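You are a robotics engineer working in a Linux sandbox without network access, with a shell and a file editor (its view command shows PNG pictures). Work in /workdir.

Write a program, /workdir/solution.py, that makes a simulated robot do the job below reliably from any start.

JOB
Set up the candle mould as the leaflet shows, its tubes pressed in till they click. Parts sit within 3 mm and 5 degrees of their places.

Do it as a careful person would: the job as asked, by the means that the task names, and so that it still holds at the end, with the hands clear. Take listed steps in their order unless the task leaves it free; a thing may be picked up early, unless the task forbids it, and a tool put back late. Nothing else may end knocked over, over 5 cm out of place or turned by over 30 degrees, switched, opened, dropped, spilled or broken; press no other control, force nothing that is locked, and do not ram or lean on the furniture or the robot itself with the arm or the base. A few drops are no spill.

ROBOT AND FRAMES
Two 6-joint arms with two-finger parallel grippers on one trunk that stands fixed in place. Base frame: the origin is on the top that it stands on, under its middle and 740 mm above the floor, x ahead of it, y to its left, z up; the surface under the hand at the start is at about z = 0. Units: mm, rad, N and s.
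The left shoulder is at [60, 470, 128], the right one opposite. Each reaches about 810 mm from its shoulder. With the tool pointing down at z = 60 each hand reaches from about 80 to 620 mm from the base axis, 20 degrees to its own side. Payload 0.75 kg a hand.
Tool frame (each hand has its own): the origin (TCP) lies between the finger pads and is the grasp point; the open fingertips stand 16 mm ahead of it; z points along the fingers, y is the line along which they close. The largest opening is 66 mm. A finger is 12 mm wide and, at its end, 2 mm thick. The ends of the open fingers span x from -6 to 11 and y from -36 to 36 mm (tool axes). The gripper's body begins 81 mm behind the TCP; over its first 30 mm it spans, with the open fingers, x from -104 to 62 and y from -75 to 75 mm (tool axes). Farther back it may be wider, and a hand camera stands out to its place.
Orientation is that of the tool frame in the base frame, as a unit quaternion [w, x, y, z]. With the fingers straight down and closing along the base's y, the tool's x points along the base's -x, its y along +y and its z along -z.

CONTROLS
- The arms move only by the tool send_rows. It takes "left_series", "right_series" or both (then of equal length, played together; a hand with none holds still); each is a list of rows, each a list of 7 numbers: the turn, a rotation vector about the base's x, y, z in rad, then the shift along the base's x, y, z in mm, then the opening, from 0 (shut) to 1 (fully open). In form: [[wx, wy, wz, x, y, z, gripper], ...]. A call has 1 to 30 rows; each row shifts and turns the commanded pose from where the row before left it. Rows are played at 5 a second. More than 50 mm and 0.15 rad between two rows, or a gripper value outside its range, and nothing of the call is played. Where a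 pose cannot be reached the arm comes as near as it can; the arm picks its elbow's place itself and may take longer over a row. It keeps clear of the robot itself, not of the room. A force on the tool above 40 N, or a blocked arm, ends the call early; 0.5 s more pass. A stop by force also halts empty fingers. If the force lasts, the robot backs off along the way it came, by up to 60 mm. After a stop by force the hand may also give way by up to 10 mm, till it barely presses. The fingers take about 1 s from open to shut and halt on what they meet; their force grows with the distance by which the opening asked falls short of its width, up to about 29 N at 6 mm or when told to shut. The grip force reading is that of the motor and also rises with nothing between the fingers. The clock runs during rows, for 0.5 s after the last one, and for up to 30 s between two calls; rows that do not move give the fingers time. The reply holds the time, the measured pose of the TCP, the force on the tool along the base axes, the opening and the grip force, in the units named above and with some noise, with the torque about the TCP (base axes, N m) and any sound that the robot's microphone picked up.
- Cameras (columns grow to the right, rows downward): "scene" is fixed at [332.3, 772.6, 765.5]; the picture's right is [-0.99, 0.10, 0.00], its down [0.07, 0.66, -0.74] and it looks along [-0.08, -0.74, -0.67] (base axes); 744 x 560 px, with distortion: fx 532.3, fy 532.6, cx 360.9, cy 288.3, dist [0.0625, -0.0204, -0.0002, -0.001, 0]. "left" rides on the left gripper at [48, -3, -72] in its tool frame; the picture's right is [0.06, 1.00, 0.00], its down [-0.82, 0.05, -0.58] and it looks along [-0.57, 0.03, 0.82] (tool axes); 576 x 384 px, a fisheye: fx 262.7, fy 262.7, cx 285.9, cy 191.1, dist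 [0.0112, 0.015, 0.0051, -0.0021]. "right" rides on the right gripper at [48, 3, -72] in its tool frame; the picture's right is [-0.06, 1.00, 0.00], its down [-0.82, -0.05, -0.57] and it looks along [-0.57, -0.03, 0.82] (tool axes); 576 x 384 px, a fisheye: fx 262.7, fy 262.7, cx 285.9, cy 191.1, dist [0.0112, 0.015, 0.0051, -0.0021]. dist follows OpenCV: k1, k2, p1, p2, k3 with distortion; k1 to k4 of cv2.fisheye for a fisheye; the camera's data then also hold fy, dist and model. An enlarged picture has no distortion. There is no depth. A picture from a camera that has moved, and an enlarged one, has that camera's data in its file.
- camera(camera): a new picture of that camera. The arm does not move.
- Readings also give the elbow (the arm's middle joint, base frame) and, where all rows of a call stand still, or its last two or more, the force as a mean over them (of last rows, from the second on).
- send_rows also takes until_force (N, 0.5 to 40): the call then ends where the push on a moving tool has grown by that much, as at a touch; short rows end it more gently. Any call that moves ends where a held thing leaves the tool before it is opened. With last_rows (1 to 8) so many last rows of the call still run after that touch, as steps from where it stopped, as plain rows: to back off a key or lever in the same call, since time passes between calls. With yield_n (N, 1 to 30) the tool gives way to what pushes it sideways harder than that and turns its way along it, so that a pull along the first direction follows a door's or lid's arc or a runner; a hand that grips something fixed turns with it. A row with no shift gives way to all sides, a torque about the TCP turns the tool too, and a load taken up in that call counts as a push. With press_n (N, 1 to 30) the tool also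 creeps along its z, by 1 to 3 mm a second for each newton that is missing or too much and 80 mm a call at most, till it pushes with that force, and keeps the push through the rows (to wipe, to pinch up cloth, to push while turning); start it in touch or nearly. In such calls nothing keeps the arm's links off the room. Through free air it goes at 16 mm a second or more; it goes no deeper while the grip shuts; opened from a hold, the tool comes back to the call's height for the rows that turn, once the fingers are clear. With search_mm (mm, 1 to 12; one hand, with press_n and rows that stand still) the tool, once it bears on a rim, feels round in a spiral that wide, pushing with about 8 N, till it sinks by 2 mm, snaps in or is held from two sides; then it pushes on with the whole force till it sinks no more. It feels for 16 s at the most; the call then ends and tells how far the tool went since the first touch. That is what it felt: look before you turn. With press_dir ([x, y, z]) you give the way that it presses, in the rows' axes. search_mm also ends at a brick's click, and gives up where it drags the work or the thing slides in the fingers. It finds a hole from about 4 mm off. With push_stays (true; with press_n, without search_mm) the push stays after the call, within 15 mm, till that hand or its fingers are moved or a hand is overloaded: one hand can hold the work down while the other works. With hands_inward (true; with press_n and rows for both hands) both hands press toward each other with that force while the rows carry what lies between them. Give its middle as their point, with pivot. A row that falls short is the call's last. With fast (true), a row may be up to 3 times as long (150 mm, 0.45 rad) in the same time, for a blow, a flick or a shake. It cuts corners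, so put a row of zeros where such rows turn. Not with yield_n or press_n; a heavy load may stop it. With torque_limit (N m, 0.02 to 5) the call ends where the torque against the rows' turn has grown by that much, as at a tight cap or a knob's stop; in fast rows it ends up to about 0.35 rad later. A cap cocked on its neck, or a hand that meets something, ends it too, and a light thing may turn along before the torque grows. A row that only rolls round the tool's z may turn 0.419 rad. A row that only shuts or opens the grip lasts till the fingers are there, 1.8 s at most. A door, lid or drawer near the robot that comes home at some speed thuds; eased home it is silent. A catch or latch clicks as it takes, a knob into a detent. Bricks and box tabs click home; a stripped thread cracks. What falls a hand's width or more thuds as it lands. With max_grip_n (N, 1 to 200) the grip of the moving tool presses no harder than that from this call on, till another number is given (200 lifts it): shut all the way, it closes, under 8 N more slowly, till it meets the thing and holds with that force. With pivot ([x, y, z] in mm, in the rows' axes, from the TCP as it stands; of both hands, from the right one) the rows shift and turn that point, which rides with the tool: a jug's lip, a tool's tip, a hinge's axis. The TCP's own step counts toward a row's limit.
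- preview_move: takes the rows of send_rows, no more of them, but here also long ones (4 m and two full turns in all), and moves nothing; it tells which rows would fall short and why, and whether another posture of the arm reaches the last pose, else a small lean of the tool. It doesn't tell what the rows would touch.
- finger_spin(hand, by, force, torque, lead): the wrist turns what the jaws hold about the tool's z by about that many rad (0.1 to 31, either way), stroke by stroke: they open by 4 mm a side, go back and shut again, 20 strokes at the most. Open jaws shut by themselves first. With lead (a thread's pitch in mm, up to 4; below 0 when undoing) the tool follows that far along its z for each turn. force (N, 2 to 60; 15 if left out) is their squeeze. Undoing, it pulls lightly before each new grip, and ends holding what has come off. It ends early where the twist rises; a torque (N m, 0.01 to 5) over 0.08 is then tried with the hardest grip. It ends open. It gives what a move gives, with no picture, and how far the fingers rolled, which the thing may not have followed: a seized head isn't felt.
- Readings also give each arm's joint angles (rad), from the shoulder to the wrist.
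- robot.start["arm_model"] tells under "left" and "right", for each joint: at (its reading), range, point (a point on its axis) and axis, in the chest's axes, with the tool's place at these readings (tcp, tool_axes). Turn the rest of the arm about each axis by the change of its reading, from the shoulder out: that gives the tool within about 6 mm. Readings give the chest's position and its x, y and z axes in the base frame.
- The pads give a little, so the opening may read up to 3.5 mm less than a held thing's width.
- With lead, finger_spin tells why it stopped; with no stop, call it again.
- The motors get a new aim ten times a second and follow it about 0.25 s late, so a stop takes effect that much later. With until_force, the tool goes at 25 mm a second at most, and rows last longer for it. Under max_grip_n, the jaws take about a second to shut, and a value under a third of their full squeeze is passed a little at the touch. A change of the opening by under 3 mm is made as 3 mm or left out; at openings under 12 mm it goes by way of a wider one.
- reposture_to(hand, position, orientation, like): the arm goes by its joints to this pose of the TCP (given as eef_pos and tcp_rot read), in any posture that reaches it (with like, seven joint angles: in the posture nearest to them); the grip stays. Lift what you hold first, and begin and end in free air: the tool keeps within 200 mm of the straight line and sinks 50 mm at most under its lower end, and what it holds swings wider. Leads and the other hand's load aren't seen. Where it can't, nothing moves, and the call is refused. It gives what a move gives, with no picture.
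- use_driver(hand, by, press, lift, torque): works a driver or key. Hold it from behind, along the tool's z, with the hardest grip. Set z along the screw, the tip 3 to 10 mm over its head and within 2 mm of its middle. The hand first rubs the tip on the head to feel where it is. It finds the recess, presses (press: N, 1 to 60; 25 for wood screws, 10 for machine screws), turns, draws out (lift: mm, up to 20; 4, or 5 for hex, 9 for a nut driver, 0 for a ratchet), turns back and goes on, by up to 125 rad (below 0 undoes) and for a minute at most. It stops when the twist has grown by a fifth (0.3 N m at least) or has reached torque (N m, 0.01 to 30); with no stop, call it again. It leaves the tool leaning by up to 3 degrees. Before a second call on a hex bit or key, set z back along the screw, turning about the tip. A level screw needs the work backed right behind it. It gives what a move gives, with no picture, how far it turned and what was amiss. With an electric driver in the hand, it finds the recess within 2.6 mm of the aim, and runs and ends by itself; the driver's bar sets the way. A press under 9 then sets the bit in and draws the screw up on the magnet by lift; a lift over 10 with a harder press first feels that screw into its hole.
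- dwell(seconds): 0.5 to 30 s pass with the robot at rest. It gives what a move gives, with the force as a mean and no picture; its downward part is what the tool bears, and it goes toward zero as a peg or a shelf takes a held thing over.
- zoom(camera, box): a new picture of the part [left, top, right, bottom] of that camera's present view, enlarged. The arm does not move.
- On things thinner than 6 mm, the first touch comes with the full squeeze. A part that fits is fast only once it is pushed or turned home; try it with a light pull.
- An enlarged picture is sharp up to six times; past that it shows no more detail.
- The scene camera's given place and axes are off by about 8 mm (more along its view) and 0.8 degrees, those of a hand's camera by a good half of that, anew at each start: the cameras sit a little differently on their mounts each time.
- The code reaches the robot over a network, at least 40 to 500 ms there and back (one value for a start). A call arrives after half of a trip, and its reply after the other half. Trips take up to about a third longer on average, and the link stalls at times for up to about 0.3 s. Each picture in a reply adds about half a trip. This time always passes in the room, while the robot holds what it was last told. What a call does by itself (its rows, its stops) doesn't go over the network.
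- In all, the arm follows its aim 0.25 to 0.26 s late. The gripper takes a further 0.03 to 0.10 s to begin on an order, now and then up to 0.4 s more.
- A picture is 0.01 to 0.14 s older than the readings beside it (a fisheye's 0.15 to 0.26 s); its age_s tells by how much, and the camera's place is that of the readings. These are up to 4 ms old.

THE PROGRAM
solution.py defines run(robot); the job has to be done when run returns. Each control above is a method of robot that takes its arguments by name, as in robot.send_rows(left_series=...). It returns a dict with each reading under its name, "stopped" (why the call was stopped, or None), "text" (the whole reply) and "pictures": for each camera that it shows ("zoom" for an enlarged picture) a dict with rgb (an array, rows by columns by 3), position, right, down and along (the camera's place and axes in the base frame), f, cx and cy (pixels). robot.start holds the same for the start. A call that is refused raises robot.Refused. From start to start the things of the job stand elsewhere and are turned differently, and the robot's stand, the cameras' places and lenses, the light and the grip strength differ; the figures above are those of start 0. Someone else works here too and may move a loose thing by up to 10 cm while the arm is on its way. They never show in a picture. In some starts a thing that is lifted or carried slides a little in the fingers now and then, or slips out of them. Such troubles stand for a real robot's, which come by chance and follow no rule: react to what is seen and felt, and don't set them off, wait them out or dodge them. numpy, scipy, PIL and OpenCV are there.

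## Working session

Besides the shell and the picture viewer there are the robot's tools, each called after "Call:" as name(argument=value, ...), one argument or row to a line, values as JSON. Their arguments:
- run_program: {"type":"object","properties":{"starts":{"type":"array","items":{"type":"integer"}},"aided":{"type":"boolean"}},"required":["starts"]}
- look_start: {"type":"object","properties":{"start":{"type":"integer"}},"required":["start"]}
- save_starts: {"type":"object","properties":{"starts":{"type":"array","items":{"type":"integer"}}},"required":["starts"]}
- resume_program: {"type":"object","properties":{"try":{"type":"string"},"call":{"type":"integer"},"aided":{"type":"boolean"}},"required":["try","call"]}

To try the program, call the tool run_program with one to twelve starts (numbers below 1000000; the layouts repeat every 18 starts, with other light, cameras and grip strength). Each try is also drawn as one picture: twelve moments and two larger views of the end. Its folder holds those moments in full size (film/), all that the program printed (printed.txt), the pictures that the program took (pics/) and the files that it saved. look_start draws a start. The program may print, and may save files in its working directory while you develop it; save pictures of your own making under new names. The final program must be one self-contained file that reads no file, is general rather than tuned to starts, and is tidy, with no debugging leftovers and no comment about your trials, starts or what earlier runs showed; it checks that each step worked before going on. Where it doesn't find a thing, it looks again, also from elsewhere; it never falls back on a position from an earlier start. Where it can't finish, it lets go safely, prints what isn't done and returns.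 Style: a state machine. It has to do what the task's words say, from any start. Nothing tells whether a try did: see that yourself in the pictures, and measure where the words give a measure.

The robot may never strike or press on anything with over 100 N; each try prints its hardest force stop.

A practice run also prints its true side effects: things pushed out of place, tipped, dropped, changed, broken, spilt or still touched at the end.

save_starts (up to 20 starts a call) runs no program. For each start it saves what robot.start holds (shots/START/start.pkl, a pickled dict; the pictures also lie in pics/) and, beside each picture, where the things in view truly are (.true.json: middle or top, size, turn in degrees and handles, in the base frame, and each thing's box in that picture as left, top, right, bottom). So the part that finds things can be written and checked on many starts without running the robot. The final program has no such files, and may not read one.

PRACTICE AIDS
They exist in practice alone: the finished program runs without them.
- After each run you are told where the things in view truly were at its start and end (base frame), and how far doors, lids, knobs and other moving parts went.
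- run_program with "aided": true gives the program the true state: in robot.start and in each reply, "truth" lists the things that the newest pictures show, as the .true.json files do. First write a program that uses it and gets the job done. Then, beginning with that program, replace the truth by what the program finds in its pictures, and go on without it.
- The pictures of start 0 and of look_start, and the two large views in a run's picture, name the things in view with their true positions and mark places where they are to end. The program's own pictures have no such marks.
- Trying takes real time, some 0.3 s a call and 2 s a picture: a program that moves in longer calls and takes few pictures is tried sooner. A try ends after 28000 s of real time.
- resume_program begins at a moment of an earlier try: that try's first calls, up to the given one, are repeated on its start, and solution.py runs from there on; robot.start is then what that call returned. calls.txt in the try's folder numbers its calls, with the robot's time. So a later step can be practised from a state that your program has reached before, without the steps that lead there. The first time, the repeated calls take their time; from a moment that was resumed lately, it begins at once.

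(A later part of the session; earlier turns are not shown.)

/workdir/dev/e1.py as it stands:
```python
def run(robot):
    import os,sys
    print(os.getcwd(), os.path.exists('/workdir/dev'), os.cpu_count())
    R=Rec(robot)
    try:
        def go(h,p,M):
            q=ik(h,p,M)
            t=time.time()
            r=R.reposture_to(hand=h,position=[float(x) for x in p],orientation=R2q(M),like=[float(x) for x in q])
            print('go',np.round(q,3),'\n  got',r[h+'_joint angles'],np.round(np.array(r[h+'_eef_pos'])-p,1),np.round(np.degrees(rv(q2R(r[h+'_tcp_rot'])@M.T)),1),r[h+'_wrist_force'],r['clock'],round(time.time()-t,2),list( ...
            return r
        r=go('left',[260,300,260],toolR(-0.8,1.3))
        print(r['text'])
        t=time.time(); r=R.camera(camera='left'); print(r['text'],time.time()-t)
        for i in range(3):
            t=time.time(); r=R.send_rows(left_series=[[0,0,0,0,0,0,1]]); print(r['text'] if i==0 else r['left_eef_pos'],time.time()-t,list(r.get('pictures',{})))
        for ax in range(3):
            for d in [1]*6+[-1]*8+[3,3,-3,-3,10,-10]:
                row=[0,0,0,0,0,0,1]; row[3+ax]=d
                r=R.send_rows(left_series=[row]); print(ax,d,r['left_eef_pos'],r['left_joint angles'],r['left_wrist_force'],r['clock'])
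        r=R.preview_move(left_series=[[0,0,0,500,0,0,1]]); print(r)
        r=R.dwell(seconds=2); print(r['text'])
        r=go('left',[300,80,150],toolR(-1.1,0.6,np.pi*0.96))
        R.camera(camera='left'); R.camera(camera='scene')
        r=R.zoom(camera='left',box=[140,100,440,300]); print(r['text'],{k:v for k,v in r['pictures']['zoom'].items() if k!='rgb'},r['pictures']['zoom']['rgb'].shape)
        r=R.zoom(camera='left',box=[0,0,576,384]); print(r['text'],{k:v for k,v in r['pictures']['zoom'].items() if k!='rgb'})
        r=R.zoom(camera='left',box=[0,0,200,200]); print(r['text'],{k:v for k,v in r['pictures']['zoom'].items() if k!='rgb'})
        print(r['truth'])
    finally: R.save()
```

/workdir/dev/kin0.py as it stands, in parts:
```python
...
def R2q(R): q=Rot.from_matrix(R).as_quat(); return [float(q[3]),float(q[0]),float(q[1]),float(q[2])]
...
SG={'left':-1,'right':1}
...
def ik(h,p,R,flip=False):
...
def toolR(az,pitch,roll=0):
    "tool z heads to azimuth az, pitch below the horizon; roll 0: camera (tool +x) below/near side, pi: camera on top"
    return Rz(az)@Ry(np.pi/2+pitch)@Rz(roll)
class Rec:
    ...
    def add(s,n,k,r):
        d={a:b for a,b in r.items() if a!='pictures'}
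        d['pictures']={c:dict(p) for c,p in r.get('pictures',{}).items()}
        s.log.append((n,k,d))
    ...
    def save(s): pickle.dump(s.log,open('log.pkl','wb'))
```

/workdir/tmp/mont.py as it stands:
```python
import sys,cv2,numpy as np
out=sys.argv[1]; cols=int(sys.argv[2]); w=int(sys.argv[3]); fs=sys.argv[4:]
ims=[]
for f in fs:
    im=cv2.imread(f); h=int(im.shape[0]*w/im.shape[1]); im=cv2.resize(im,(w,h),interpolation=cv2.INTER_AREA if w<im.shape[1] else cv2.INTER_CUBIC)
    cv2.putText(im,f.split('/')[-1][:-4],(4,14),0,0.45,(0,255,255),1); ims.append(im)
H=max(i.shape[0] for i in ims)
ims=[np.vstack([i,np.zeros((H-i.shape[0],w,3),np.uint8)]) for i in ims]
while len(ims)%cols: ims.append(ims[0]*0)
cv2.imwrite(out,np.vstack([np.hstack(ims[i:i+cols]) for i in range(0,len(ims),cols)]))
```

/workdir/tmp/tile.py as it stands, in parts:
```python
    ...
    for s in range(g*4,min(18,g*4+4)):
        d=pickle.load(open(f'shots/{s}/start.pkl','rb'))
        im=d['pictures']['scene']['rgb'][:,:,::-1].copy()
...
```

Call:
run_program(
  starts=[7],
  aided=true,
)

```text
start 7: the program ran to its end; ended at 56 s after 73 calls; force stops 0; side effects: none; picture: runs/004_start7/film.png
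truly, at the start (base frame, mm): pouring pan middle [183.0, -248.0, 13.0], turned -74.0 degrees; wick bar middle [156.0, 9.0, 9.0], turned -23.0 degrees; wick pin middle [509.0, 315.0, 79.0], turned -113.0 degrees; wick pin middle [485.0, 260.0, 79.0], turned -113.0 degrees; wick pin middle [462.0, 205.0, 79.0], turned -113.0 degrees; mould tube middle [369.0, 496.0, 14.0], turned 141.0 degrees; mould tube middle [300.0, 187.0, 14.0], turned 94.0 degrees; mould tube middle [129.0, 315.0, 14.0], turned -52.0 degrees; tube block middle [280.0, 320.0, 11.0], turned -90.0 degrees; pin block middle [484.0, 261.0, 25.0], turned -113.0 degrees
truly, at the end (base frame, mm): pouring pan middle [183.0, -248.0, 13.0], turned -74.0 degrees; wick bar middle [156.0, 9.0, 9.0], turned -23.0 degrees; wick pin middle [509.0, 315.0, 79.0], turned -113.0 degrees; wick pin middle [485.0, 260.0, 79.0], turned -113.0 degrees; wick pin middle [462.0, 205.0, 79.0], turned -113.0 degrees; mould tube middle [369.0, 496.0, 14.0], turned 141.0 degrees; mould tube middle [300.0, 187.0, 14.0], turned 94.0 degrees; mould tube middle [129.0, 315.0, 14.0], turned -52.0 degrees; tube block middle [280.0, 320.0, 11.0], turned -90.0 degrees; pin block middle [484.0, 261.0, 25.0], turned -113.0 degrees; leaflet middle [693.0, -52.0, 133.0], turned -95.0 degrees
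12  1.471  0.105  1.725] 
  got [0.967, -0.045, 0.0, 2.213, 1.447, 0.113, 1.742] [ 1.2  1.3 -2. ] [ 0.3  0.1 -0.2] [0.9, 0.3, 0.1] 55.1 0.87 []
1.61 times; it has an f, cx and cy of its own {'position': array([294.2, 113.8, 227.4]), 'right': array([-0.8296, -0.5376,  0.1507]), 'down': array([-0.5547,  0.7624, -0.3333]), 'along': array([ 0.0642, -0.3601, -0.9307]), 'f': 423.3, 'cx': 278.0, 'cy': 268.9, 'age_s': 0.247} (576, 576, 3)
0.51 times; it has an f, cx and cy of its own {'position': array([294.2, 113.8, 227.4]), 'right': array([-0.8296, -0.5376,  0.1506]), 'down': array([-0.5546,  0.7625, -0.3332]), 'along': array([ 0.0642, -0.36  , -0.9307]), 'f': 134.3, 'cx': 287.8, 'cy': 287.8, 'age_s': 0.243}
1.00 times; it has an f, cx and cy of its own {'position': array([294.2, 113.8, 227.4]), 'right': array([-0.8296, -0.5376,  0.1506]), 'down': array([-0.5546,  0.7625, -0.3332]), 'along': array([ 0.0642, -0.3599, -0.9308]), 'f': 261.9, 'cx': 561.6, 'cy': 561.6, 'age_s': 0.243}
[{'name': 'pouring pan', 'centre': [183.0, -248.0, 13.0], 'size': [190.0, 54.0, 25.0], 'yaw': -74.0, 'tilt': 0, 'foot_top_z': [0.0, 25.0]}, {'name': 'wick bar', 'centre': [156.0, 9.0, 9.0], 'size': [181.0, 16.0, 18.0], 'yaw': -23.0, 'tilt': 0, 'foot_top_z': [0.0, 18.0]}, {'name': 'wick pin', 'centre': [509.0, 315.0, 79.0], 'size': [16.0, 16.0, 148.0], 'yaw': -113.0, 'tilt': 1, 'foot_top_z': [5.0, 153.0]}, {'name': 'wick pin', 'centre': [485.0, 260.0, 79.0], 'size': [16.0, 16.0, 148.0], 'yaw': -113.0, 'tilt': 1, 'foot_top_z': [5.0, 153.0]}, {'name': 'wick pin', 'centre': [462.0, 205.0, 79.0], 'size': [16.0, 16.0, 148.0], 'yaw': -113.0, 'tilt': 1, 'foot_top_z': [5.0, 153.0]}, {'name': 'mould tube', 'centre': [369.0, 496.0, 14.0], 'size': [33.0, 31.0, 120.0], 'yaw': 141.0, 'tilt': 89, 'foot_top_z': [-3.0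, 32.0]}, {'name': 'mould tube', 'centre': [300.0, 187.0, 14.0], 'size': [33.0, 31.0, 120.0], 'yaw': 94.0, 'tilt': 89, 'foot_top_z': [-3.0, 32.0]}, {'name': 'mould tube', 'centre': [129.0, 315.0, 14.0], 'size': [33.0, 31.0, 120.0], 'yaw': -52.0, 'tilt': 89, 'foot_top_z': [-3.0, 32.0]}, {'name': 'tube block', 'centre': [280.0, 320.0, 11.0], 'size': [180.0, 50.0, 22.0], 'yaw': -90.0, 'tilt': 0, 'foot_top_z': [0.0, 22.0]}, {'name': 'pin block', 'centre': [484.0, 261.0, 25.0], 'size': [170.0, 50.0, 50.0], 'yaw': -113.0, 'tilt': 0, 'foot_top_z': [0.0, 50.0]}, {'name': 'leaflet', 'centre': [693.0, -52.0, 133.0], 'size': [420.0, 193.0, 265.0], 'yaw': -95.0, 'tilt': 0, 'foot_top_z': [0.0, 265.0]}]
```

```bash
cd /workdir; r=runs/004_start7; cut -c1-200 $r/printed.txt | head -135 | awk 'NR<45 || NR>60' | cut -c1-140; ls $r/pics; python3 tmp/mont.py tmp/m1.png 3 620 $(ls $r/pics/*.png | tail -6)
```

```text
/workdir/runs/004_start7 True 2
go [ 0.68  -0.491  0.     1.956  0.032  1.408 -0.121] 
  got [0.686, -0.475, 0.0, 1.953, 0.028, 1.415, -0.112] [ 0.1 -1.3 -3.5] [0.8 1.  0.2] [2.5, -3.5, 4.7] 1.5 0.68 []
clock: 1.5
left_eef_pos: [260.1, 298.7, 256.5]
left_tcp_rot: [0.114, 0.385, 0.915, -0.049]
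left_wrist_force: [2.5, -3.5, 4.7]
left_wrist_torque: [0.08, 0.12, 0.11]
left_opening: 66.0
left_grip_force: 0.0
left_joint angles: [0.686, -0.475, 0.0, 1.953, 0.028, 1.415, -0.112]
left_elbow: [-5.0, 523.1, 422.1]
right_eef_pos: [300.1, -469.5, 324.5]
right_tcp_rot: [-0.009, -0.003, 1.0, -0.001]
right_wrist_force: [-1.1, -0.4, -1.7]
right_wrist_torque: [0.03, -0.08, -0.01]
right_opening: 66.0
right_grip_force: 0.1
right_joint angles: [0.003, -0.332, 0.0, 1.588, -0.002, 1.904, -0.005]
right_elbow: [19.1, -470.0, 430.9]
chest position: [0.1, 0.1, 127.9]
chest axes: [[1.0, 0.0, 0.0], [0.0, 1.0, 0.0], [0.0, 0.0, 1.0]]
taken 0.9021315574645996
clock: 2.4
left_eef_pos: [260.0, 298.9, 256.2]
left_tcp_rot: [0.115, 0.385, 0.915, -0.049]
left_wrist_force: [3.7, -3.9, 3.9]
left_mean force: [3.2, -3.97, 3.93]
left_wrist_torque: [0.1, 0.09, 0.09]
left_opening: 66.0
left_grip_force: 0.1
left_joint angles: [0.686, -0.476, 0.0, 1.955, 0.028, 1.415, -0.112]
left_elbow: [-6.0, 523.9, 422.1]
right_eef_pos: [300.1, -469.5, 324.6]
right_tcp_rot: [-0.009, -0.003, 1.0, -0.001]
right_wrist_force: [-0.9, 0.1, -0.6]
right_mean force: [-1.32, -0.38, -1.56]
right_wrist_torque: [0.0, -0.06, 0.02]
right_opening: 66.0
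right_grip_force: 0.1
right_joint angles: [0.003, -0.332, 0.0, 1.588, -0.002, 1.904, -0.005]
right_elbow: [19.1, -470.0, 430.9]
left joints allow a turn about the tool's z of: [2.793, -3.142]
chest position: [0.1, 0.1, 127.9]
0 -1 [259.9, 299.6, 255.5] [0.682, -0.482, 0.0, 1.96, 0.03, 1.41, -0.117] [4.7, -2.2, 3.6] 14.6
0 3 [259.5, 299.7, 255.4] [0.684, -0.482, 0.0, 1.962, 0.03, 1.412, -0.117] [-0.1, -1.3, -0.8] 15.4
0 3 [260.8, 301.1, 254.9] [0.675, -0.48, 0.0, 1.962, 0.03, 1.412, -0.124] [-3.2, 1.4, -1.9] 16.2
0 -3 [260.8, 301.0, 254.7] [0.677, -0.478, 0.0, 1.962, 0.03, 1.412, -0.124] [1.6, -0.8, -0.2] 16.9
0 -3 [259.6, 300.1, 255.6] [0.682, -0.482, 0.0, 1.962, 0.03, 1.412, -0.117] [4.6, -1.9, 4.6] 17.7
0 10 [263.6, 301.8, 252.6] [0.665, -0.471, 0.0, 1.962, 0.033, 1.408, -0.134] [-4.8, 1.8, -4.1] 18.5
0 -10 [259.4, 299.5, 255.7] [0.684, -0.482, 0.0, 1.96, 0.03, 1.41, -0.115] [5.0, -2.0, 2.8] 19.2
1 1 [258.9, 299.9, 255.9] [0.686, -0.483, 0.0, 1.962, 0.03, 1.412, -0.115] [3.9, -3.9, 3.8] 20.0
1 1 [258.8, 300.2, 256.0] [0.684, -0.485, 0.0, 1.962, 0.03, 1.412, -0.117] [3.5, -4.0, 4.1] 20.8
1 1 [259.7, 301.9, 256.0] [0.677, -0.487, 0.0, 1.962, 0.03, 1.414, -0.122] [3.5, -4.2, 2.6] 21.6
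1 1 [259.3, 302.3, 256.3] [0.677, -0.489, 0.0, 1.963, 0.03, 1.414, -0.122] [3.4, -4.8, 4.7] 22.3
1 1 [259.6, 303.3, 256.2] [0.674, -0.49, 0.0, 1.963, 0.031, 1.415, -0.127] [2.8, -4.9, 2.0] 23.1
1 1 [259.0, 304.9, 256.8] [0.668, -0.494, 0.0, 1.965, 0.031, 1.417, -0.133] [4.1, -3.6, 2.7] 23.9
1 -1 [258.9, 304.9, 256.5] [0.668, -0.496, 0.0, 1.967, 0.031, 1.417, -0.133] [2.3, -2.4, 3.5] 24.6
1 -1 [258.9, 304.9, 256.4] [0.668, -0.496, 0.0, 1.967, 0.031, 1.417, -0.133] [3.1, -1.9, 3.2] 25.4
1 -1 [258.8, 304.5, 256.4] [0.67, -0.496, 0.0, 1.967, 0.031, 1.417, -0.129] [1.8, 0.1, 0.5] 26.2
1 -1 [257.8, 303.3, 256.5] [0.675, -0.494, 0.0, 1.967, 0.031, 1.415, -0.124] [0.8, 1.4, 2.2] 26.9
1 -1 [257.8, 303.1, 256.4] [0.677, -0.494, 0.0, 1.967, 0.031, 1.415, -0.122] [0.0, 1.7, -0.8] 27.7
1 -1 [257.9, 302.5, 255.4] [0.679, -0.49, 0.0, 1.967, 0.031, 1.415, -0.12] [-2.6, 3.6, -2.7] 28.5
1 -1 [256.9, 301.4, 255.3] [0.686, -0.49, 0.0, 1.967, 0.03, 1.415, -0.115] [-2.0, 1.9, -0.9] 29.2
1 -1 [256.8, 300.9, 255.1] [0.688, -0.489, 0.0, 1.967, 0.03, 1.415, -0.113] [-2.4, 3.4, -1.0] 30.0
1 3 [256.9, 300.6, 255.1] [0.689, -0.489, 0.0, 1.967, 0.028, 1.415, -0.112] [0.2, -0.5, 0.5] 30.8
1 3 [258.6, 302.9, 255.3] [0.677, -0.489, 0.0, 1.967, 0.03, 1.415, -0.124] [1.2, -3.2, 1.9] 31.6
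1 -3 [258.5, 302.8, 255.2] [0.677, -0.489, 0.0, 1.967, 0.03, 1.415, -0.122] [2.2, -0.3, 1.0] 32.3
1 -3 [257.0, 300.7, 255.1] [0.688, -0.489, 0.0, 1.967, 0.03, 1.415, -0.113] [-0.8, 1.9, -1.0] 33.1
1 10 [259.8, 306.6, 256.5] [0.66, -0.496, 0.0, 1.969, 0.033, 1.417, -0.14] [2.6, -4.5, 3.9] 33.9
1 -10 [257.1, 300.2, 254.2] [0.689, -0.487, 0.0, 1.969, 0.03, 1.412, -0.112] [-1.9, 3.2, -2.4] 34.6
2 1 [256.8, 299.8, 254.1] [0.691, -0.485, 0.0, 1.969, 0.028, 1.412, -0.108] [-2.4, 4.0, -4.8] 35.4
2 1 [256.5, 299.4, 254.8] [0.693, -0.485, 0.0, 1.965, 0.028, 1.415, -0.106] [-2.9, 3.9, -4.9] 36.2
2 1 [256.6, 299.6, 255.8] [0.693, -0.485, 0.0, 1.962, 0.028, 1.419, -0.106] [-2.4, 3.5, -4.7] 36.9
2 1 [256.3, 299.6, 256.8] [0.693, -0.485, 0.0, 1.958, 0.028, 1.424, -0.106] [-3.2, 3.3, -4.8] 37.7
2 1 [256.2, 299.7, 257.7] [0.695, -0.485, 0.0, 1.955, 0.026, 1.428, -0.106] [-2.2, 3.1, -5.1] 38.5
2 1 [255.9, 299.0, 259.1] [0.698, -0.483, 0.0, 1.95, 0.026, 1.431, -0.103] [-2.7, 3.8, -4.5] 39.2
2 -1 [256.0, 298.9, 259.4] [0.698, -0.483, 0.0, 1.95, 0.026, 1.431, -0.103] [-1.4, 2.6, -3.8] 40.0
2 -1 [256.4, 298.4, 259.3] [0.698, -0.483, 0.0, 1.948, 0.026, 1.428, -0.103] [-0.9, 1.4, 0.8] 40.8
2 -1 [256.8, 298.1, 259.5] [0.698, -0.483, 0.0, 1.948, 0.026, 1.426, -0.103] [0.9, 0.4, 1.9] 41.5
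2 -1 [257.2, 298.0, 259.5] [0.698, -0.483, 0.0, 1.95, 0.026, 1.422, -0.103] [1.3, -2.8, 3.4] 42.3
2 -1 [257.7, 297.6, 259.4] [0.698, -0.483, 0.0, 1.95, 0.026, 1.419, -0.103] [1.0, -0.7, 4.0] 43.1
2 -1 [257.7, 297.4, 258.3] [0.698, -0.483, 0.0, 1.953, 0.026, 1.414, -0.103] [0.3, -1.3, 4.0] 43.8
2 -1 [257.9, 297.2, 256.7] [0.698, -0.483, 0.0, 1.958, 0.026, 1.41, -0.103] [0.5, -0.8, 4.1] 44.6
2 -1 [257.9, 297.3, 256.5] [0.698, -0.483, 0.0, 1.958, 0.026, 1.41, -0.103] [1.2, -0.6, 3.1] 45.5
2 3 [257.1, 298.0, 256.3] [0.698, -0.483, 0.0, 1.958, 0.026, 1.415, -0.103] [-1.2, 0.3, -2.7] 46.2
2 3 [255.9, 299.3, 256.4] [0.698, -0.483, 0.0, 1.958, 0.026, 1.424, -0.103] [-3.9, 1.3, -4.3] 47.0
2 -3 [256.9, 298.3, 256.6] [0.698, -0.483, 0.0, 1.958, 0.026, 1.419, -0.103] [-0.2, -0.1, 0.8] 47.8
2 -3 [258.2, 297.4, 256.9] [0.696, -0.483, 0.0, 1.958, 0.026, 1.41, -0.103] [1.1, -1.9, 3.0] 48.5
2 10 [255.7, 299.6, 260.4] [0.696, -0.483, 0.0, 1.944, 0.026, 1.438, -0.103] [-2.9, 1.1, -5.1] 49.3
2 -10 [257.5, 298.1, 255.5] [0.696, -0.483, 0.0, 1.962, 0.026, 1.412, -0.103] [1.7, -2.6, 4.2] 50.1
{'stopped': None, 'text': 'left hand would fall short: row 1 (row 1: the arm is stretched; short by 165.0 mm and 0.0 rad; no clear posture r
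clock: 52.7
left_eef_pos: [257.4, 298.5, 254.9]
left_tcp_rot: [0.116, 0.385, 0.914, -0.049]
left_wrist_force: [2.9, -2.7, 3.9]
left_mean force: [2.42, -3.33, 3.83]
left_wrist_torque: [0.08, 0.1, 0.09]
left_opening: 66.0
left_grip_force: 0.1
left_joint angles: [0.696, -0.483, 0.0, 1.963, 0.026, 1.41, -0.103]
left_elbow: [-6.9, 526.0, 421.1]
right_eef_pos: [300.4, -469.5, 324.8]
right_tcp_rot: [-0.01, -0.004, 1.0, -0.001]
right_wrist_force: [-0.2, -0.6, -0.3]
right_mean force: [-0.38, -0.22, -0.21]
right_wrist_torque: [-0.01, -0.06, -0.02]
right_opening: 66.0
right_grip_force: 0.1
right_joint angles: [0.005, -0.33, 0.0, 1.585, -0.003, 1.906, -0.005]
right_elbow: [19.1, -470.0, 430.9]
chest position: [0.1, 0.1, 127.9]
chest axes: [[1.0, 0.0, 0.0], [0.0, 1.0, 0.0], [0.0, 0.0, 1.0]]
go [ 0.974 -0.048  0.     2.212  1.471  0.105  1.725] 
  got [0.967, -0.045, 0.0, 2.213, 1.447, 0.113, 1.742] [ 1.2  1.3 -2. ] [ 0.3  0.1 -0.2] [0.9, 0.3, 0.1] 55.1 0.87 []
1.61 times; it has an f, cx and cy of its own {'position': array([294.2, 113.8, 227.4]), 'right': array([-0.8296, -0.5376,  0.1507]), 'down'
0.51 times; it has an f, cx and cy of its own {'position': array([294.2, 113.8, 227.4]), 'right': array([-0.8296, -0.5376,  0.1506]), 'down'
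1.00 times; it has an f, cx and cy of its own {'position': array([294.2, 113.8, 227.4]), 'right': array([-0.8296, -0.5376,  0.1506]), 'down'
[{'name': 'pouring pan', 'centre': [183.0, -248.0, 13.0], 'size': [190.0, 54.0, 25.0], 'yaw': -74.0, 'tilt': 0, 'foot_top_z': [0.0, 25.0]}, 
000_left.json
000_left.png
000_right.json
000_right.png
000_scene.json
000_scene.png
002_left.json
002_left.png
079_left.json
079_left.png
080_scene.json
080_scene.png
081_zoom.json
081_zoom.png
082_zoom.json
082_zoom.png
083_zoom.json
083_zoom.png
```

View /workdir/tmp/m1.png

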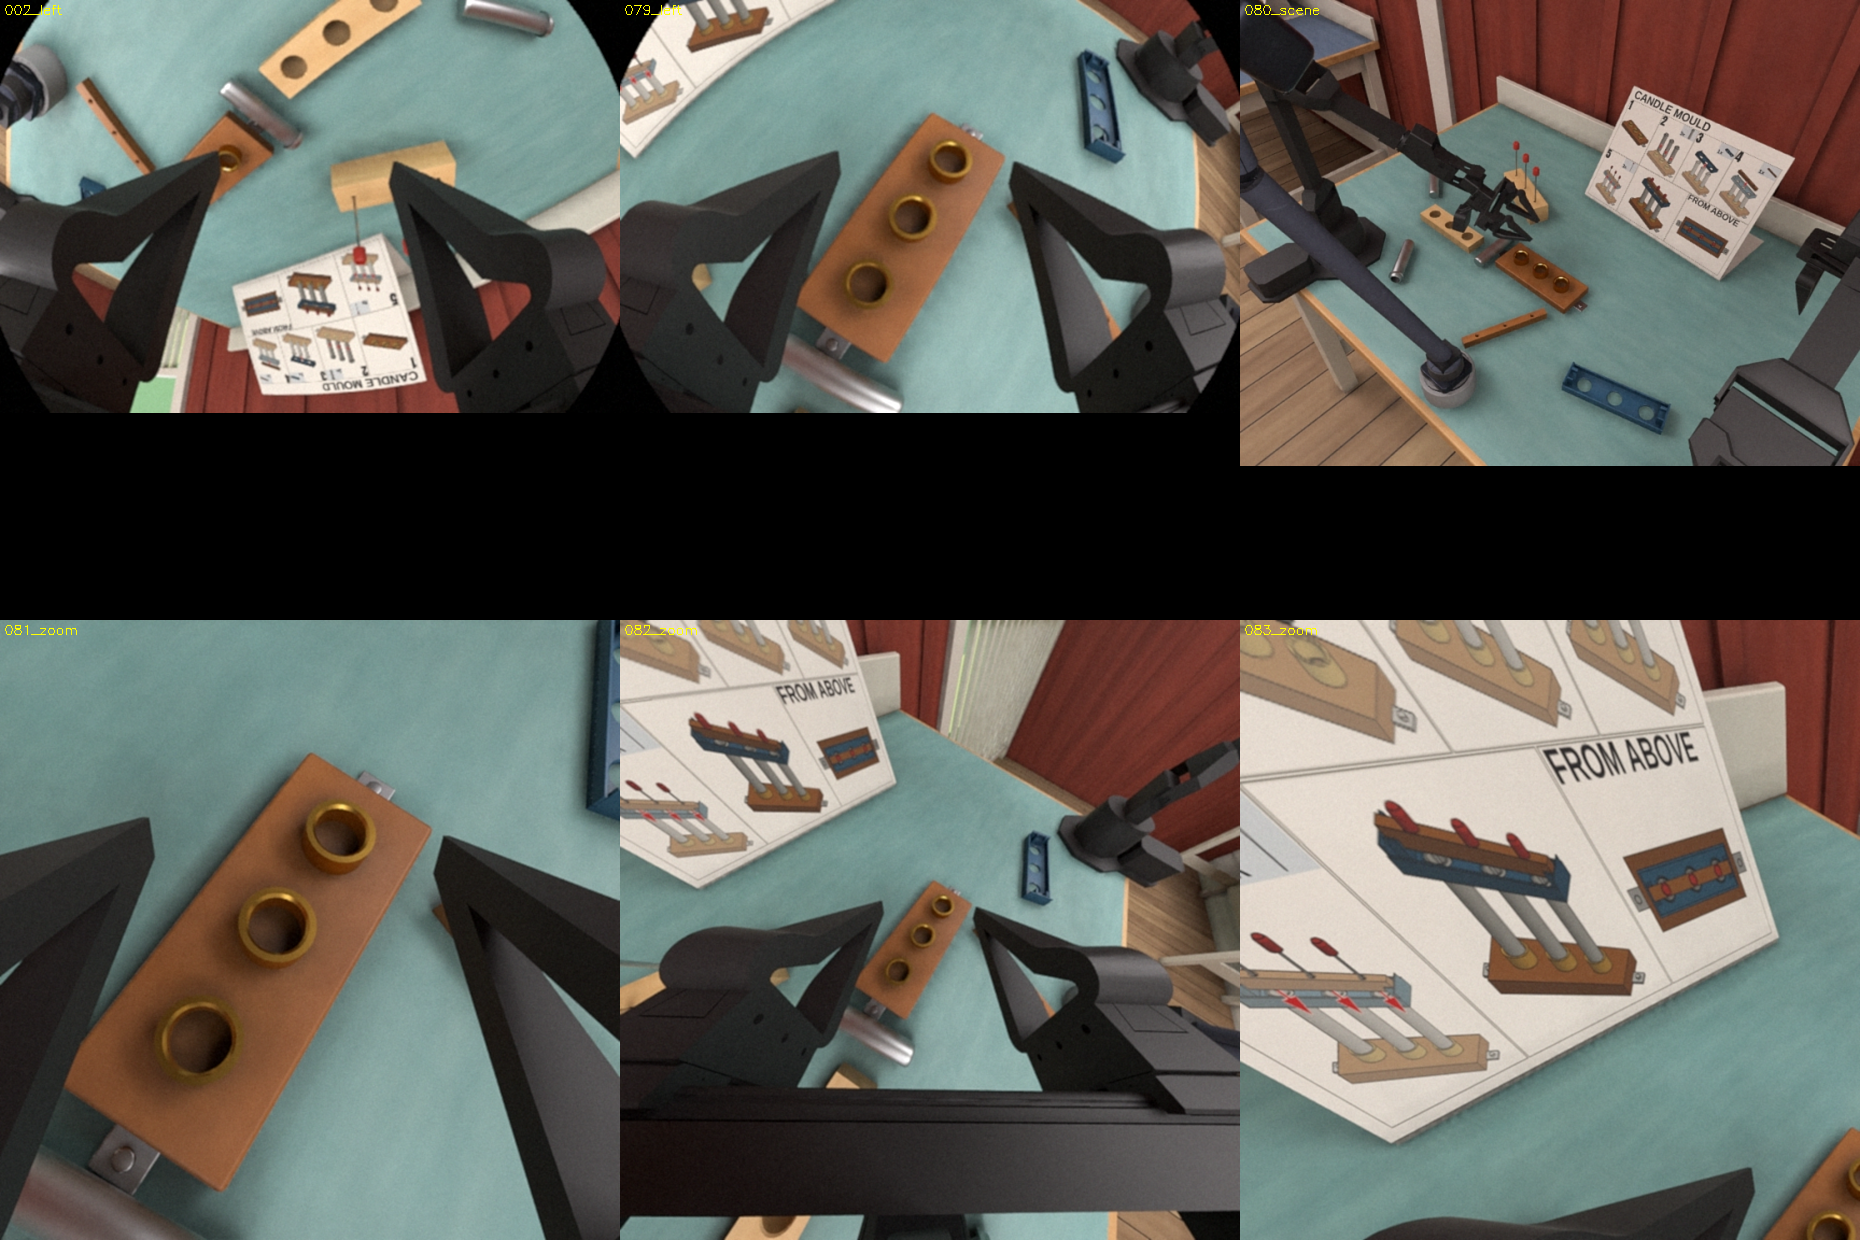

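```bash
cd /workdir; cat > dev/cam0.py <<'E'
import numpy as np, cv2, pickle, json
def camR(p): 
    R=np.array([p['right'],p['down'],p['along']],float).T
    U,_,V=np.linalg.svd(R); return U@V
def projc(p,C):
    x,y,z=C[...,0],C[...,1],C[...,2]
    m=p.get('model')
    if m=='fisheye':
        r=np.hypot(x,y)+1e-9; t=np.arctan2(r,z); k=p['dist']; t2=t*t
        s=t*(1+t2*(k[0]+t2*(k[1]+t2*(k[2]+t2*k[3]))))/r; a,b=x*s,y*s
    else:
        z=np.maximum(z,1e-3); a,b=x/z,y/z
        if m:
            k=p['dist']; r2=np.minimum(a*a+b*b,2); s=1+r2*(k[0]+r2*(k[1]+r2*k[4]))
            a,b=a*s+2*k[2]*a*b+k[3]*(r2+2*a*a), b*s+k[2]*(r2+2*b*b)+2*k[3]*a*b
    return np.stack([p['f']*a+p['cx'],p.get('fy',p['f'])*b+p['cy']],-1)
def proj(p,P): return projc(p,(np.asarray(P,float)-p['position'])@camR(p))
def ortho(p,z,x0=-150,x1=700,y0=-560,y1=600,s=1.0):
    X,Y=np.meshgrid(np.arange(x1,x0,-s),np.arange(y1,y0,-s),indexing='ij')
    uv=proj(p,np.stack([X,Y,0*X+z],-1)).astype(np.float32)
    return cv2.remap(p['rgb'],uv[...,0],uv[...,1],cv2.INTER_LINEAR)
def truth(s):
    seen={}
    for c in ('scene','left','right'):
        for t in json.load(open(f'/workdir/shots/{s}/pics/000_{c}.true.json'))['things']: seen[(t['name'],tuple(t['centre']))]=t
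    return list(seen.values())
E
cat > tmp/o.py <<'E'
import sys; sys.path.insert(0,'/workdir/dev')
from cam0 import *
ims=[]
for s in range(18):
    p=pickle.load(open(f'shots/{s}/start.pkl','rb'))['pictures']['scene']
    im=ortho(p,18,s=2.4)[:,:,::-1].copy()
    P=lambda x,y:(int((600-y)/2.4),int((700-x)/2.4))
    for x in (0,200,400): cv2.line(im,P(x,600),P(x,-560),(255,255,255),1)
    cv2.line(im,P(700,0),P(-150,0),(255,255,255),1)
    for t in truth(s): cv2.circle(im,P(*t['centre'][:2]),2,(255,0,255),-1)
    cv2.putText(im,str(s),(5,20),0,0.7,(0,255,255),2); ims.append(im)
ims+= [ims[0]*0]*2
cv2.imwrite('tmp/m1.png',np.vstack([np.hstack(ims[i:i+4]) for i in range(0,20,4)]))
E
python3 tmp/o.py
```

```text
(no output)
```

View /workdir/tmp/m1.png

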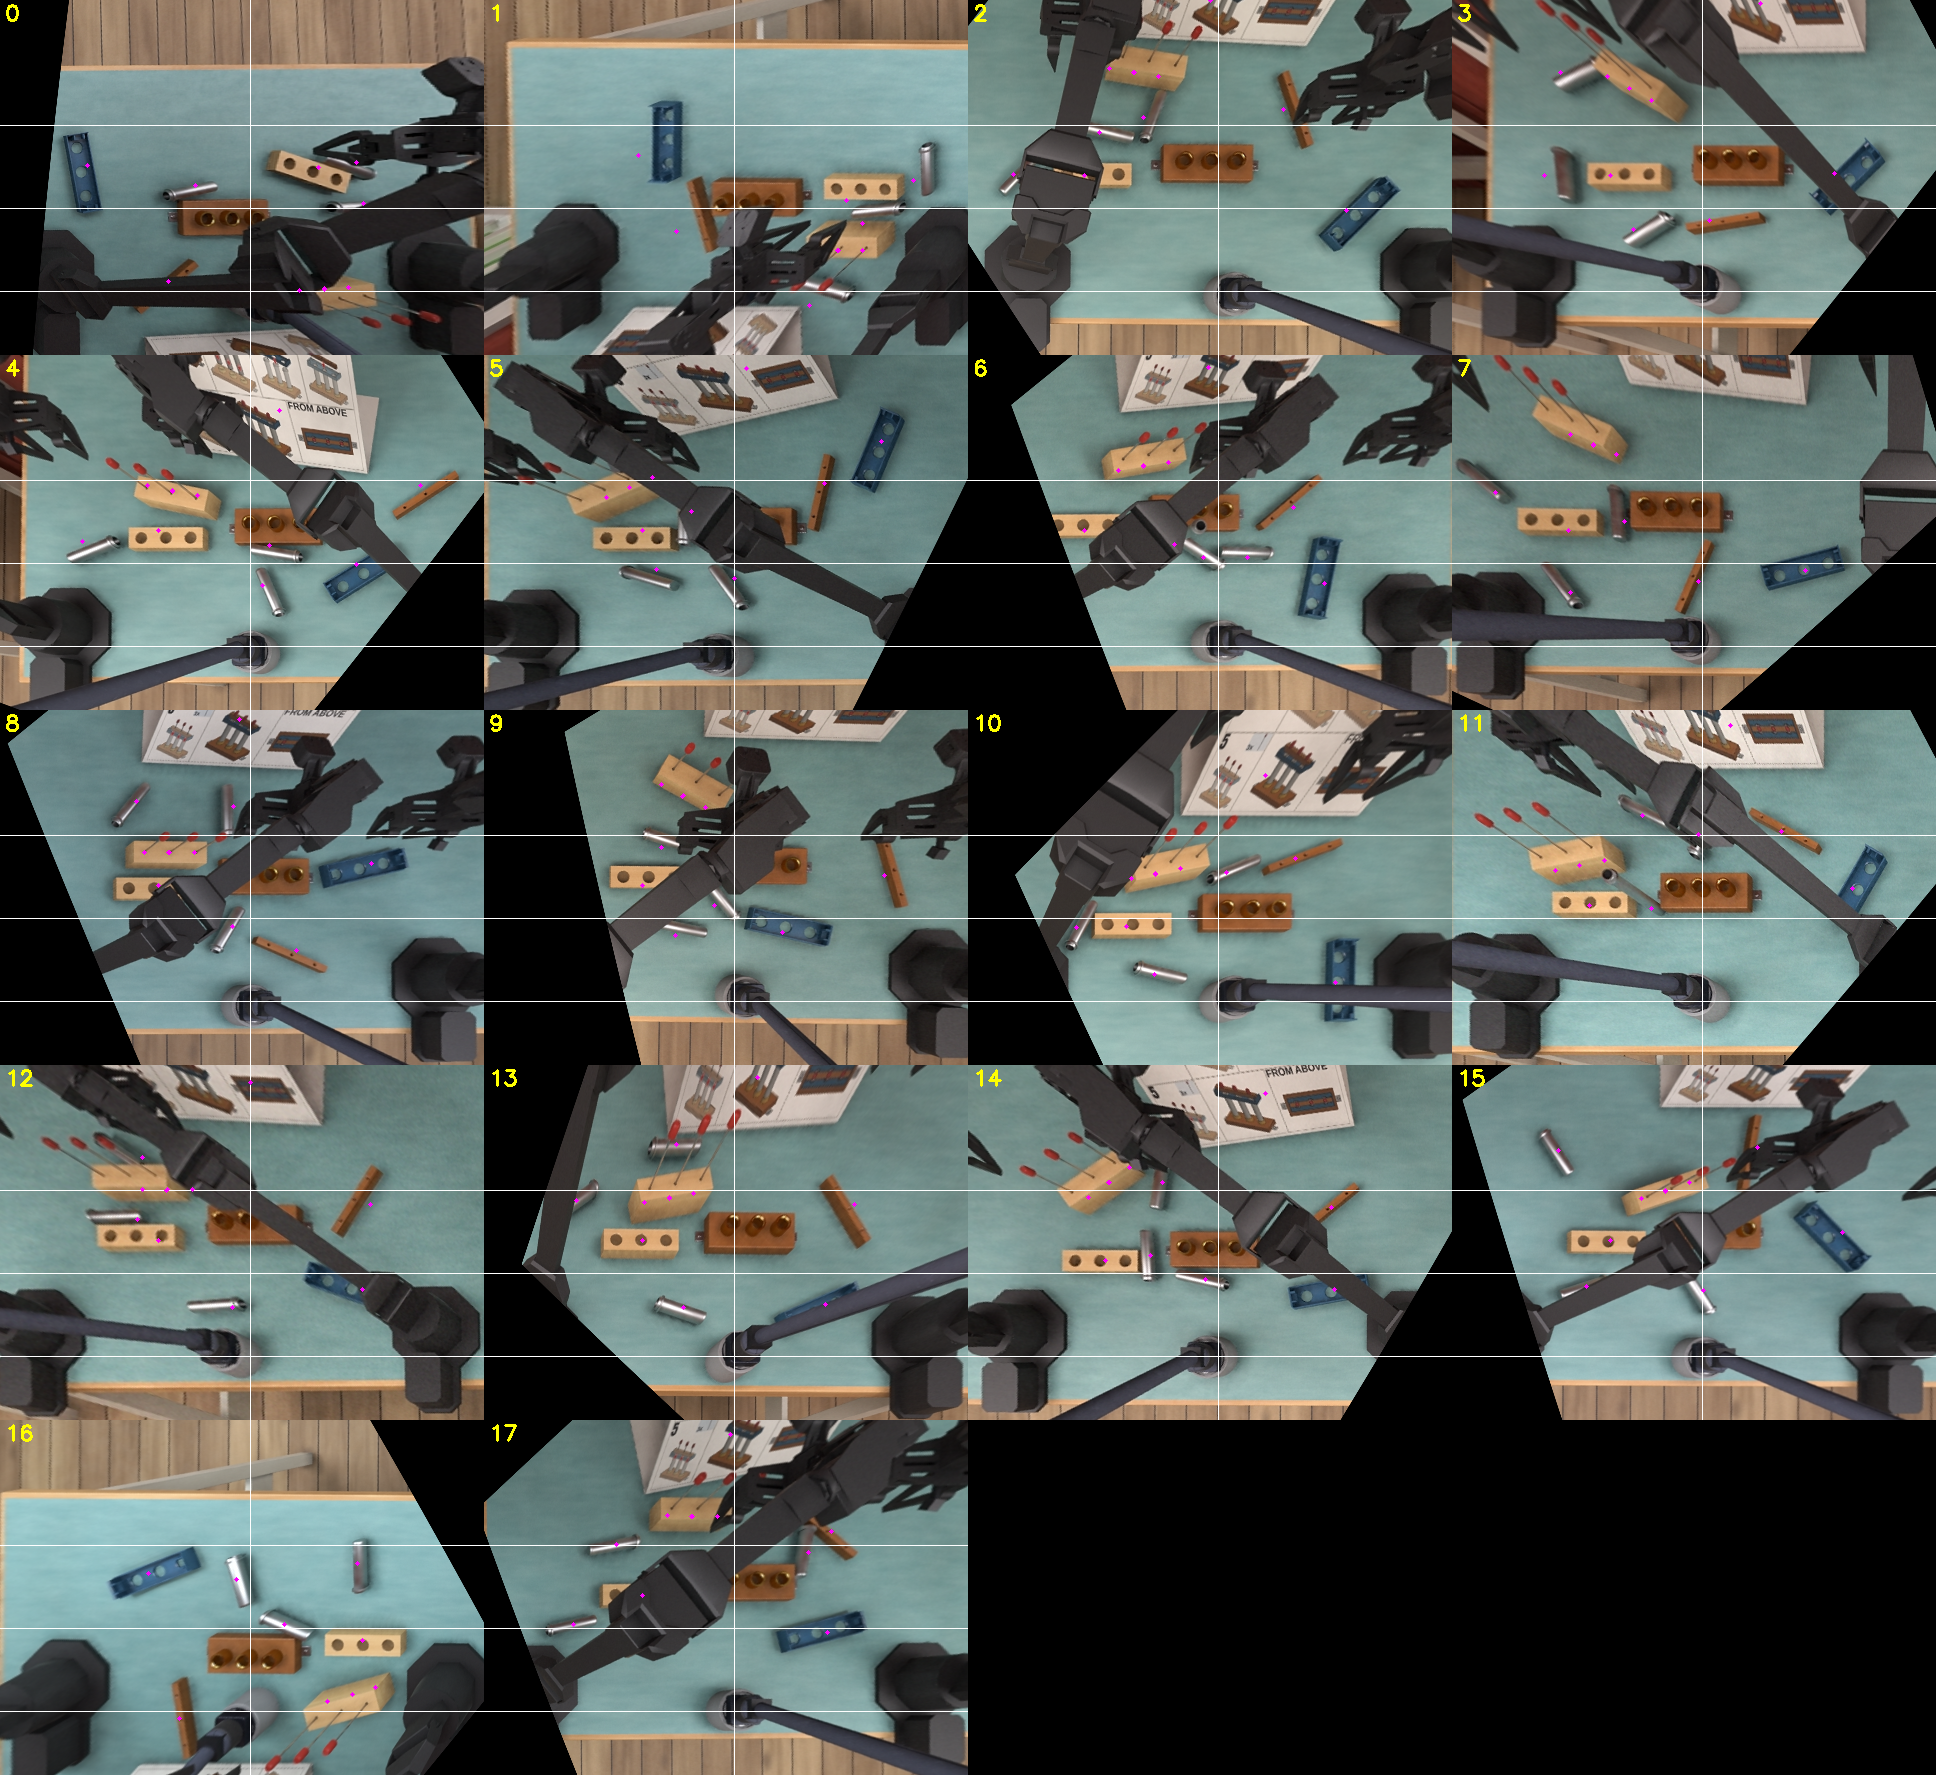

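```bash
cd /workdir; cat >> dev/kin0.py <<'E'
CAMP={'left':np.array([48,-3,-72.]),'right':np.array([48,3,-72.])}
LIM=np.array([[-3.0,3.0],[-1.78,1.18],[-1,1],[0.25,3.05],[-3,3],[-1.78,2.15],[-3,3]])
def okq(q): return q is not None and np.all(q>=LIM[:,0]) and np.all(q<=LIM[:,1])
def lookpose(h,target,dist,M):
    "tool pose with attitude M whose camera looks at target"
    al=M@np.array([-0.57,0,0.82]); c=np.array(target)-al*dist
    return c-M@CAMP[h]
E
cat > solution.py <<'E'
import sys; sys.path.insert(0,'/workdir/dev')
from kin0 import *
from cam0 import *
def run(robot):
    R=Rec(robot); rng=np.random.default_rng(1)
    try:
        def go(h,p,M,q=None):
            q=ik(h,p,M) if q is None else q
            return R.reposture_to(hand=h,position=[float(x) for x in p],orientation=R2q(M),like=[float(x) for x in q])
        def zoom(h,b): return R.zoom(camera=h,box=[288-b,192-b,288+b,192+b])
        def park(h): go(h,[250,-480*SG[h],330],toolR(0,1.5))
        B=np.array([300,35,25.])
        for h in ('left','right'):
            n=0; qs=[]
            while n<26:
                az=SG[h]*1.1+rng.uniform(-0.7,0.7); M=toolR(az,rng.uniform(0,1.7),rng.choice([0,np.pi,np.pi,rng.uniform(-3,3)])+rng.uniform(-.3,.3))
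                d=rng.uniform(190,330); p=lookpose(h,B,d,M); q=ik(h,p,M)
                if not okq(q) or p[2]<130 or p[0]>420 or p[0]<150 or (p+M@[-104,0,-100])[2]<70 or (p+M@CAMP[h])[2]<130 or abs(q[5])<0.1: continue
                qs.append((q,p,M,d)); n+=1
            qs.sort(key=lambda a:a[0][6])
            for q,p,M,d in qs:
                try:
                    go(h,p+[0,0,50],M,q); go(h,p,M,q)
                except robot.Refused as e: print('ref',e); continue
                R.dwell(seconds=0.5)
                zoom(h,min(190,int(263*np.arctan(135/d))))
                try: go(h,p+[0,0,50],M,q)
                except robot.Refused as e: pass
            # hysteresis
            M=toolR(SG[h]*1.1,0.6,np.pi*0.93); p=lookpose(h,B,220,M); go(h,p+[0,0,50],M); go(h,p,M)
            for ax in (3,4,5,0,1,2):
                for sg in (1,-1):
                    row=np.zeros(7); row[ax]=sg*(25 if ax>2 else 0.14); back=-row; row[6]=back[6]=1
                    R.send_rows(**{h+'_series':[row.tolist(),back.tolist(),[0,0,0,0,0,0,1]]}); zoom(h,140)
            go(h,p+[0,0,80],M); park(h)
        for h,name,tg,sz in (('right','pan',[183,-248,12],110),('right','bar',[156,9,9],105),('left','tube',[369,496,14],80),('left','block',[280,320,14],110),('left','pins',[484,261,80],120)):
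            n=0
            while n<5:
                M=toolR(np.arctan2(tg[1]+470*SG[h],tg[0]-60)+rng.uniform(-.5,.5),rng.uniform(0.4,1.7),rng.uniform(-2.8,2.8)); d=rng.uniform(170,240)+(90 if name=='pins' else 0); p=lookpose(h,tg,d,M); q=ik(h,p,M)
                if not okq(q) or p[2]<110 or p[0]<140 or (p+M@[-104,0,-100])[2]<100 or (p+M@CAMP[h])[2]<130: continue
                if name=='pins' and p[2]<215: continue
                try: go(h,p+[0,0,70],M,q); go(h,p,M,q)
                except robot.Refused as e: continue
                n+=1; R.dwell(seconds=0.5); zoom(h,min(190,int(263*np.arctan(sz/d)))); go(h,p+[0,0,70],M,q)
        for h in ('left','right'):
            go(h,[300,-330*SG[h],280],toolR(0,0.95,np.pi*0.9))
            for g in (1,.8,.4,.25,0):
                R.send_rows(**{h+'_series':[[0,0,0,0,0,0,g]]*4}); R.camera(camera=h); zoom(h,130)
    finally: R.save()
E
```

```text
(no output)
```

Call:
run_program(
  starts=[7,25,43],
)

```text
start 7: the program ran to its end; ended at 450 s after 453 calls; force stops 0; side effects: none; picture: runs/005_start7/film.png
truly, at the start (base frame, mm): pouring pan middle [183.0, -248.0, 13.0], turned -74.0 degrees; wick bar middle [156.0, 9.0, 9.0], turned -23.0 degrees; wick pin middle [509.0, 315.0, 79.0], turned -113.0 degrees; wick pin middle [485.0, 260.0, 79.0], turned -113.0 degrees; wick pin middle [462.0, 205.0, 79.0], turned -113.0 degrees; mould tube middle [369.0, 496.0, 14.0], turned 141.0 degrees; mould tube middle [300.0, 187.0, 14.0], turned 94.0 degrees; mould tube middle [129.0, 315.0, 14.0], turned -52.0 degrees; tube block middle [280.0, 320.0, 11.0], turned -90.0 degrees; pin block middle [484.0, 261.0, 25.0], turned -113.0 degrees
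truly, at the end (base frame, mm): pouring pan middle [183.0, -248.0, 13.0], turned -74.0 degrees; wick bar middle [156.0, 9.0, 9.0], turned -23.0 degrees; wick pin middle [509.0, 315.0, 79.0], turned -113.0 degrees; wick pin middle [485.0, 260.0, 79.0], turned -113.0 degrees; wick pin middle [462.0, 205.0, 79.0], turned -113.0 degrees; mould tube middle [369.0, 496.0, 14.0], turned 141.0 degrees; mould tube middle [300.0, 187.0, 14.0], turned 94.0 degrees; mould tube middle [129.0, 315.0, 14.0], turned -52.0 degrees; tube block middle [280.0, 320.0, 11.0], turned -90.0 degrees; pin block middle [484.0, 261.0, 25.0], turned -113.0 degrees
ref it found no way there; nothing moved
ref it found no way there; nothing moved
ref it found no way there; nothing moved
ref it found no way there; nothing moved
ref it found no way there; nothing moved

start 25: the program ran to its end; ended at 397 s after 401 calls; force stops 0; side effects: none; picture: runs/005_start25/film.png
truly, at the start (base frame, mm): pouring pan middle [183.0, -248.0, 13.0], turned -74.0 degrees; wick bar middle [156.0, 9.0, 9.0], turned -23.0 degrees; wick pin middle [509.0, 315.0, 79.0], turned -113.0 degrees; wick pin middle [485.0, 260.0, 79.0], turned -113.0 degrees; wick pin middle [462.0, 205.0, 79.0], turned -113.0 degrees; mould tube middle [369.0, 496.0, 14.0], turned 141.0 degrees; mould tube middle [300.0, 187.0, 14.0], turned 94.0 degrees; mould tube middle [129.0, 315.0, 14.0], turned -52.0 degrees; tube block middle [280.0, 320.0, 11.0], turned -90.0 degrees; pin block middle [484.0, 261.0, 25.0], turned -113.0 degrees; leaflet middle [693.0, -52.0, 133.0], turned -95.0 degrees
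truly, at the end (base frame, mm): pouring pan middle [183.0, -248.0, 13.0], turned -74.0 degrees; wick bar middle [156.0, 9.0, 9.0], turned -23.0 degrees; wick pin middle [509.0, 315.0, 79.0], turned -113.0 degrees; wick pin middle [485.0, 260.0, 79.0], turned -113.0 degrees; wick pin middle [462.0, 205.0, 79.0], turned -113.0 degrees; mould tube middle [369.0, 496.0, 14.0], turned 141.0 degrees; mould tube middle [300.0, 187.0, 14.0], turned 94.0 degrees; mould tube middle [129.0, 315.0, 14.0], turned -52.0 degrees; tube block middle [280.0, 320.0, 11.0], turned -90.0 degrees; pin block middle [484.0, 261.0, 25.0], turned -113.0 degrees
ref it found no way there; nothing moved
ref it found no way there; nothing moved
ref it found no way there; nothing moved
ref it found no way there; nothing moved
ref it found no way there; nothing moved
ref it found no way there; nothing moved
ref it found no way there; nothing moved
ref it found no way there; nothing moved
ref it found no way there; nothing moved
ref it found no way there; nothing moved
ref it found no way there; nothing moved
ref it found no way there; nothing moved
ref it found no way there; nothing moved
ref it found no way there; nothing moved
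ref it found no way there; nothing moved
ref it found no way there; nothing moved
ref it found no way there; nothing moved
ref it found no way there; nothing moved

start 43: the program ran to its end; ended at 509 s after 453 calls; force stops 0; side effects: none; picture: runs/005_start43/film.png
truly, at the start (base frame, mm): pouring pan middle [183.0, -248.0, 13.0], turned -74.0 degrees; wick bar middle [156.0, 9.0, 9.0], turned -23.0 degrees; wick pin middle [509.0, 315.0, 79.0], turned -113.0 degrees; wick pin middle [485.0, 260.0, 79.0], turned -113.0 degrees; wick pin middle [462.0, 205.0, 79.0], turned -113.0 degrees; mould tube middle [369.0, 496.0, 14.0], turned 141.0 degrees; mould tube middle [300.0, 187.0, 14.0], turned 94.0 degrees; mould tube middle [129.0, 315.0, 14.0], turned -52.0 degrees; tube block middle [280.0, 320.0, 11.0], turned -90.0 degrees; pin block middle [484.0, 261.0, 25.0], turned -113.0 degrees
truly, at the end (base frame, mm): pouring pan middle [183.0, -248.0, 13.0], turned -74.0 degrees; wick bar middle [156.0, 9.0, 9.0], turned -23.0 degrees; wick pin middle [509.0, 315.0, 79.0], turned -113.0 degrees; wick pin middle [485.0, 260.0, 79.0], turned -113.0 degrees; wick pin middle [462.0, 205.0, 79.0], turned -113.0 degrees; mould tube middle [369.0, 496.0, 14.0], turned 141.0 degrees; mould tube middle [300.0, 187.0, 14.0], turned 94.0 degrees; mould tube middle [129.0, 315.0, 14.0], turned -52.0 degrees; tube block middle [280.0, 320.0, 11.0], turned -90.0 degrees; pin block middle [484.0, 261.0, 25.0], turned -113.0 degrees
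ref it found no way there; nothing moved
ref it found no way there; nothing moved
ref it found no way there; nothing moved
ref it found no way there; nothing moved
ref it found no way there; nothing moved
```

```bash
cd /workdir; ls runs/005_start7/pics/*zoom.png | wc -l; python3 tmp/mont.py tmp/m1.png 5 390 $(ls runs/005_start7/pics/*zoom.png | awk 'NR==3||NR==12||NR==20||NR==45||NR==50|| (NR>=74 && NR<=98 && NR%5!=0)')
```

```text
106
```

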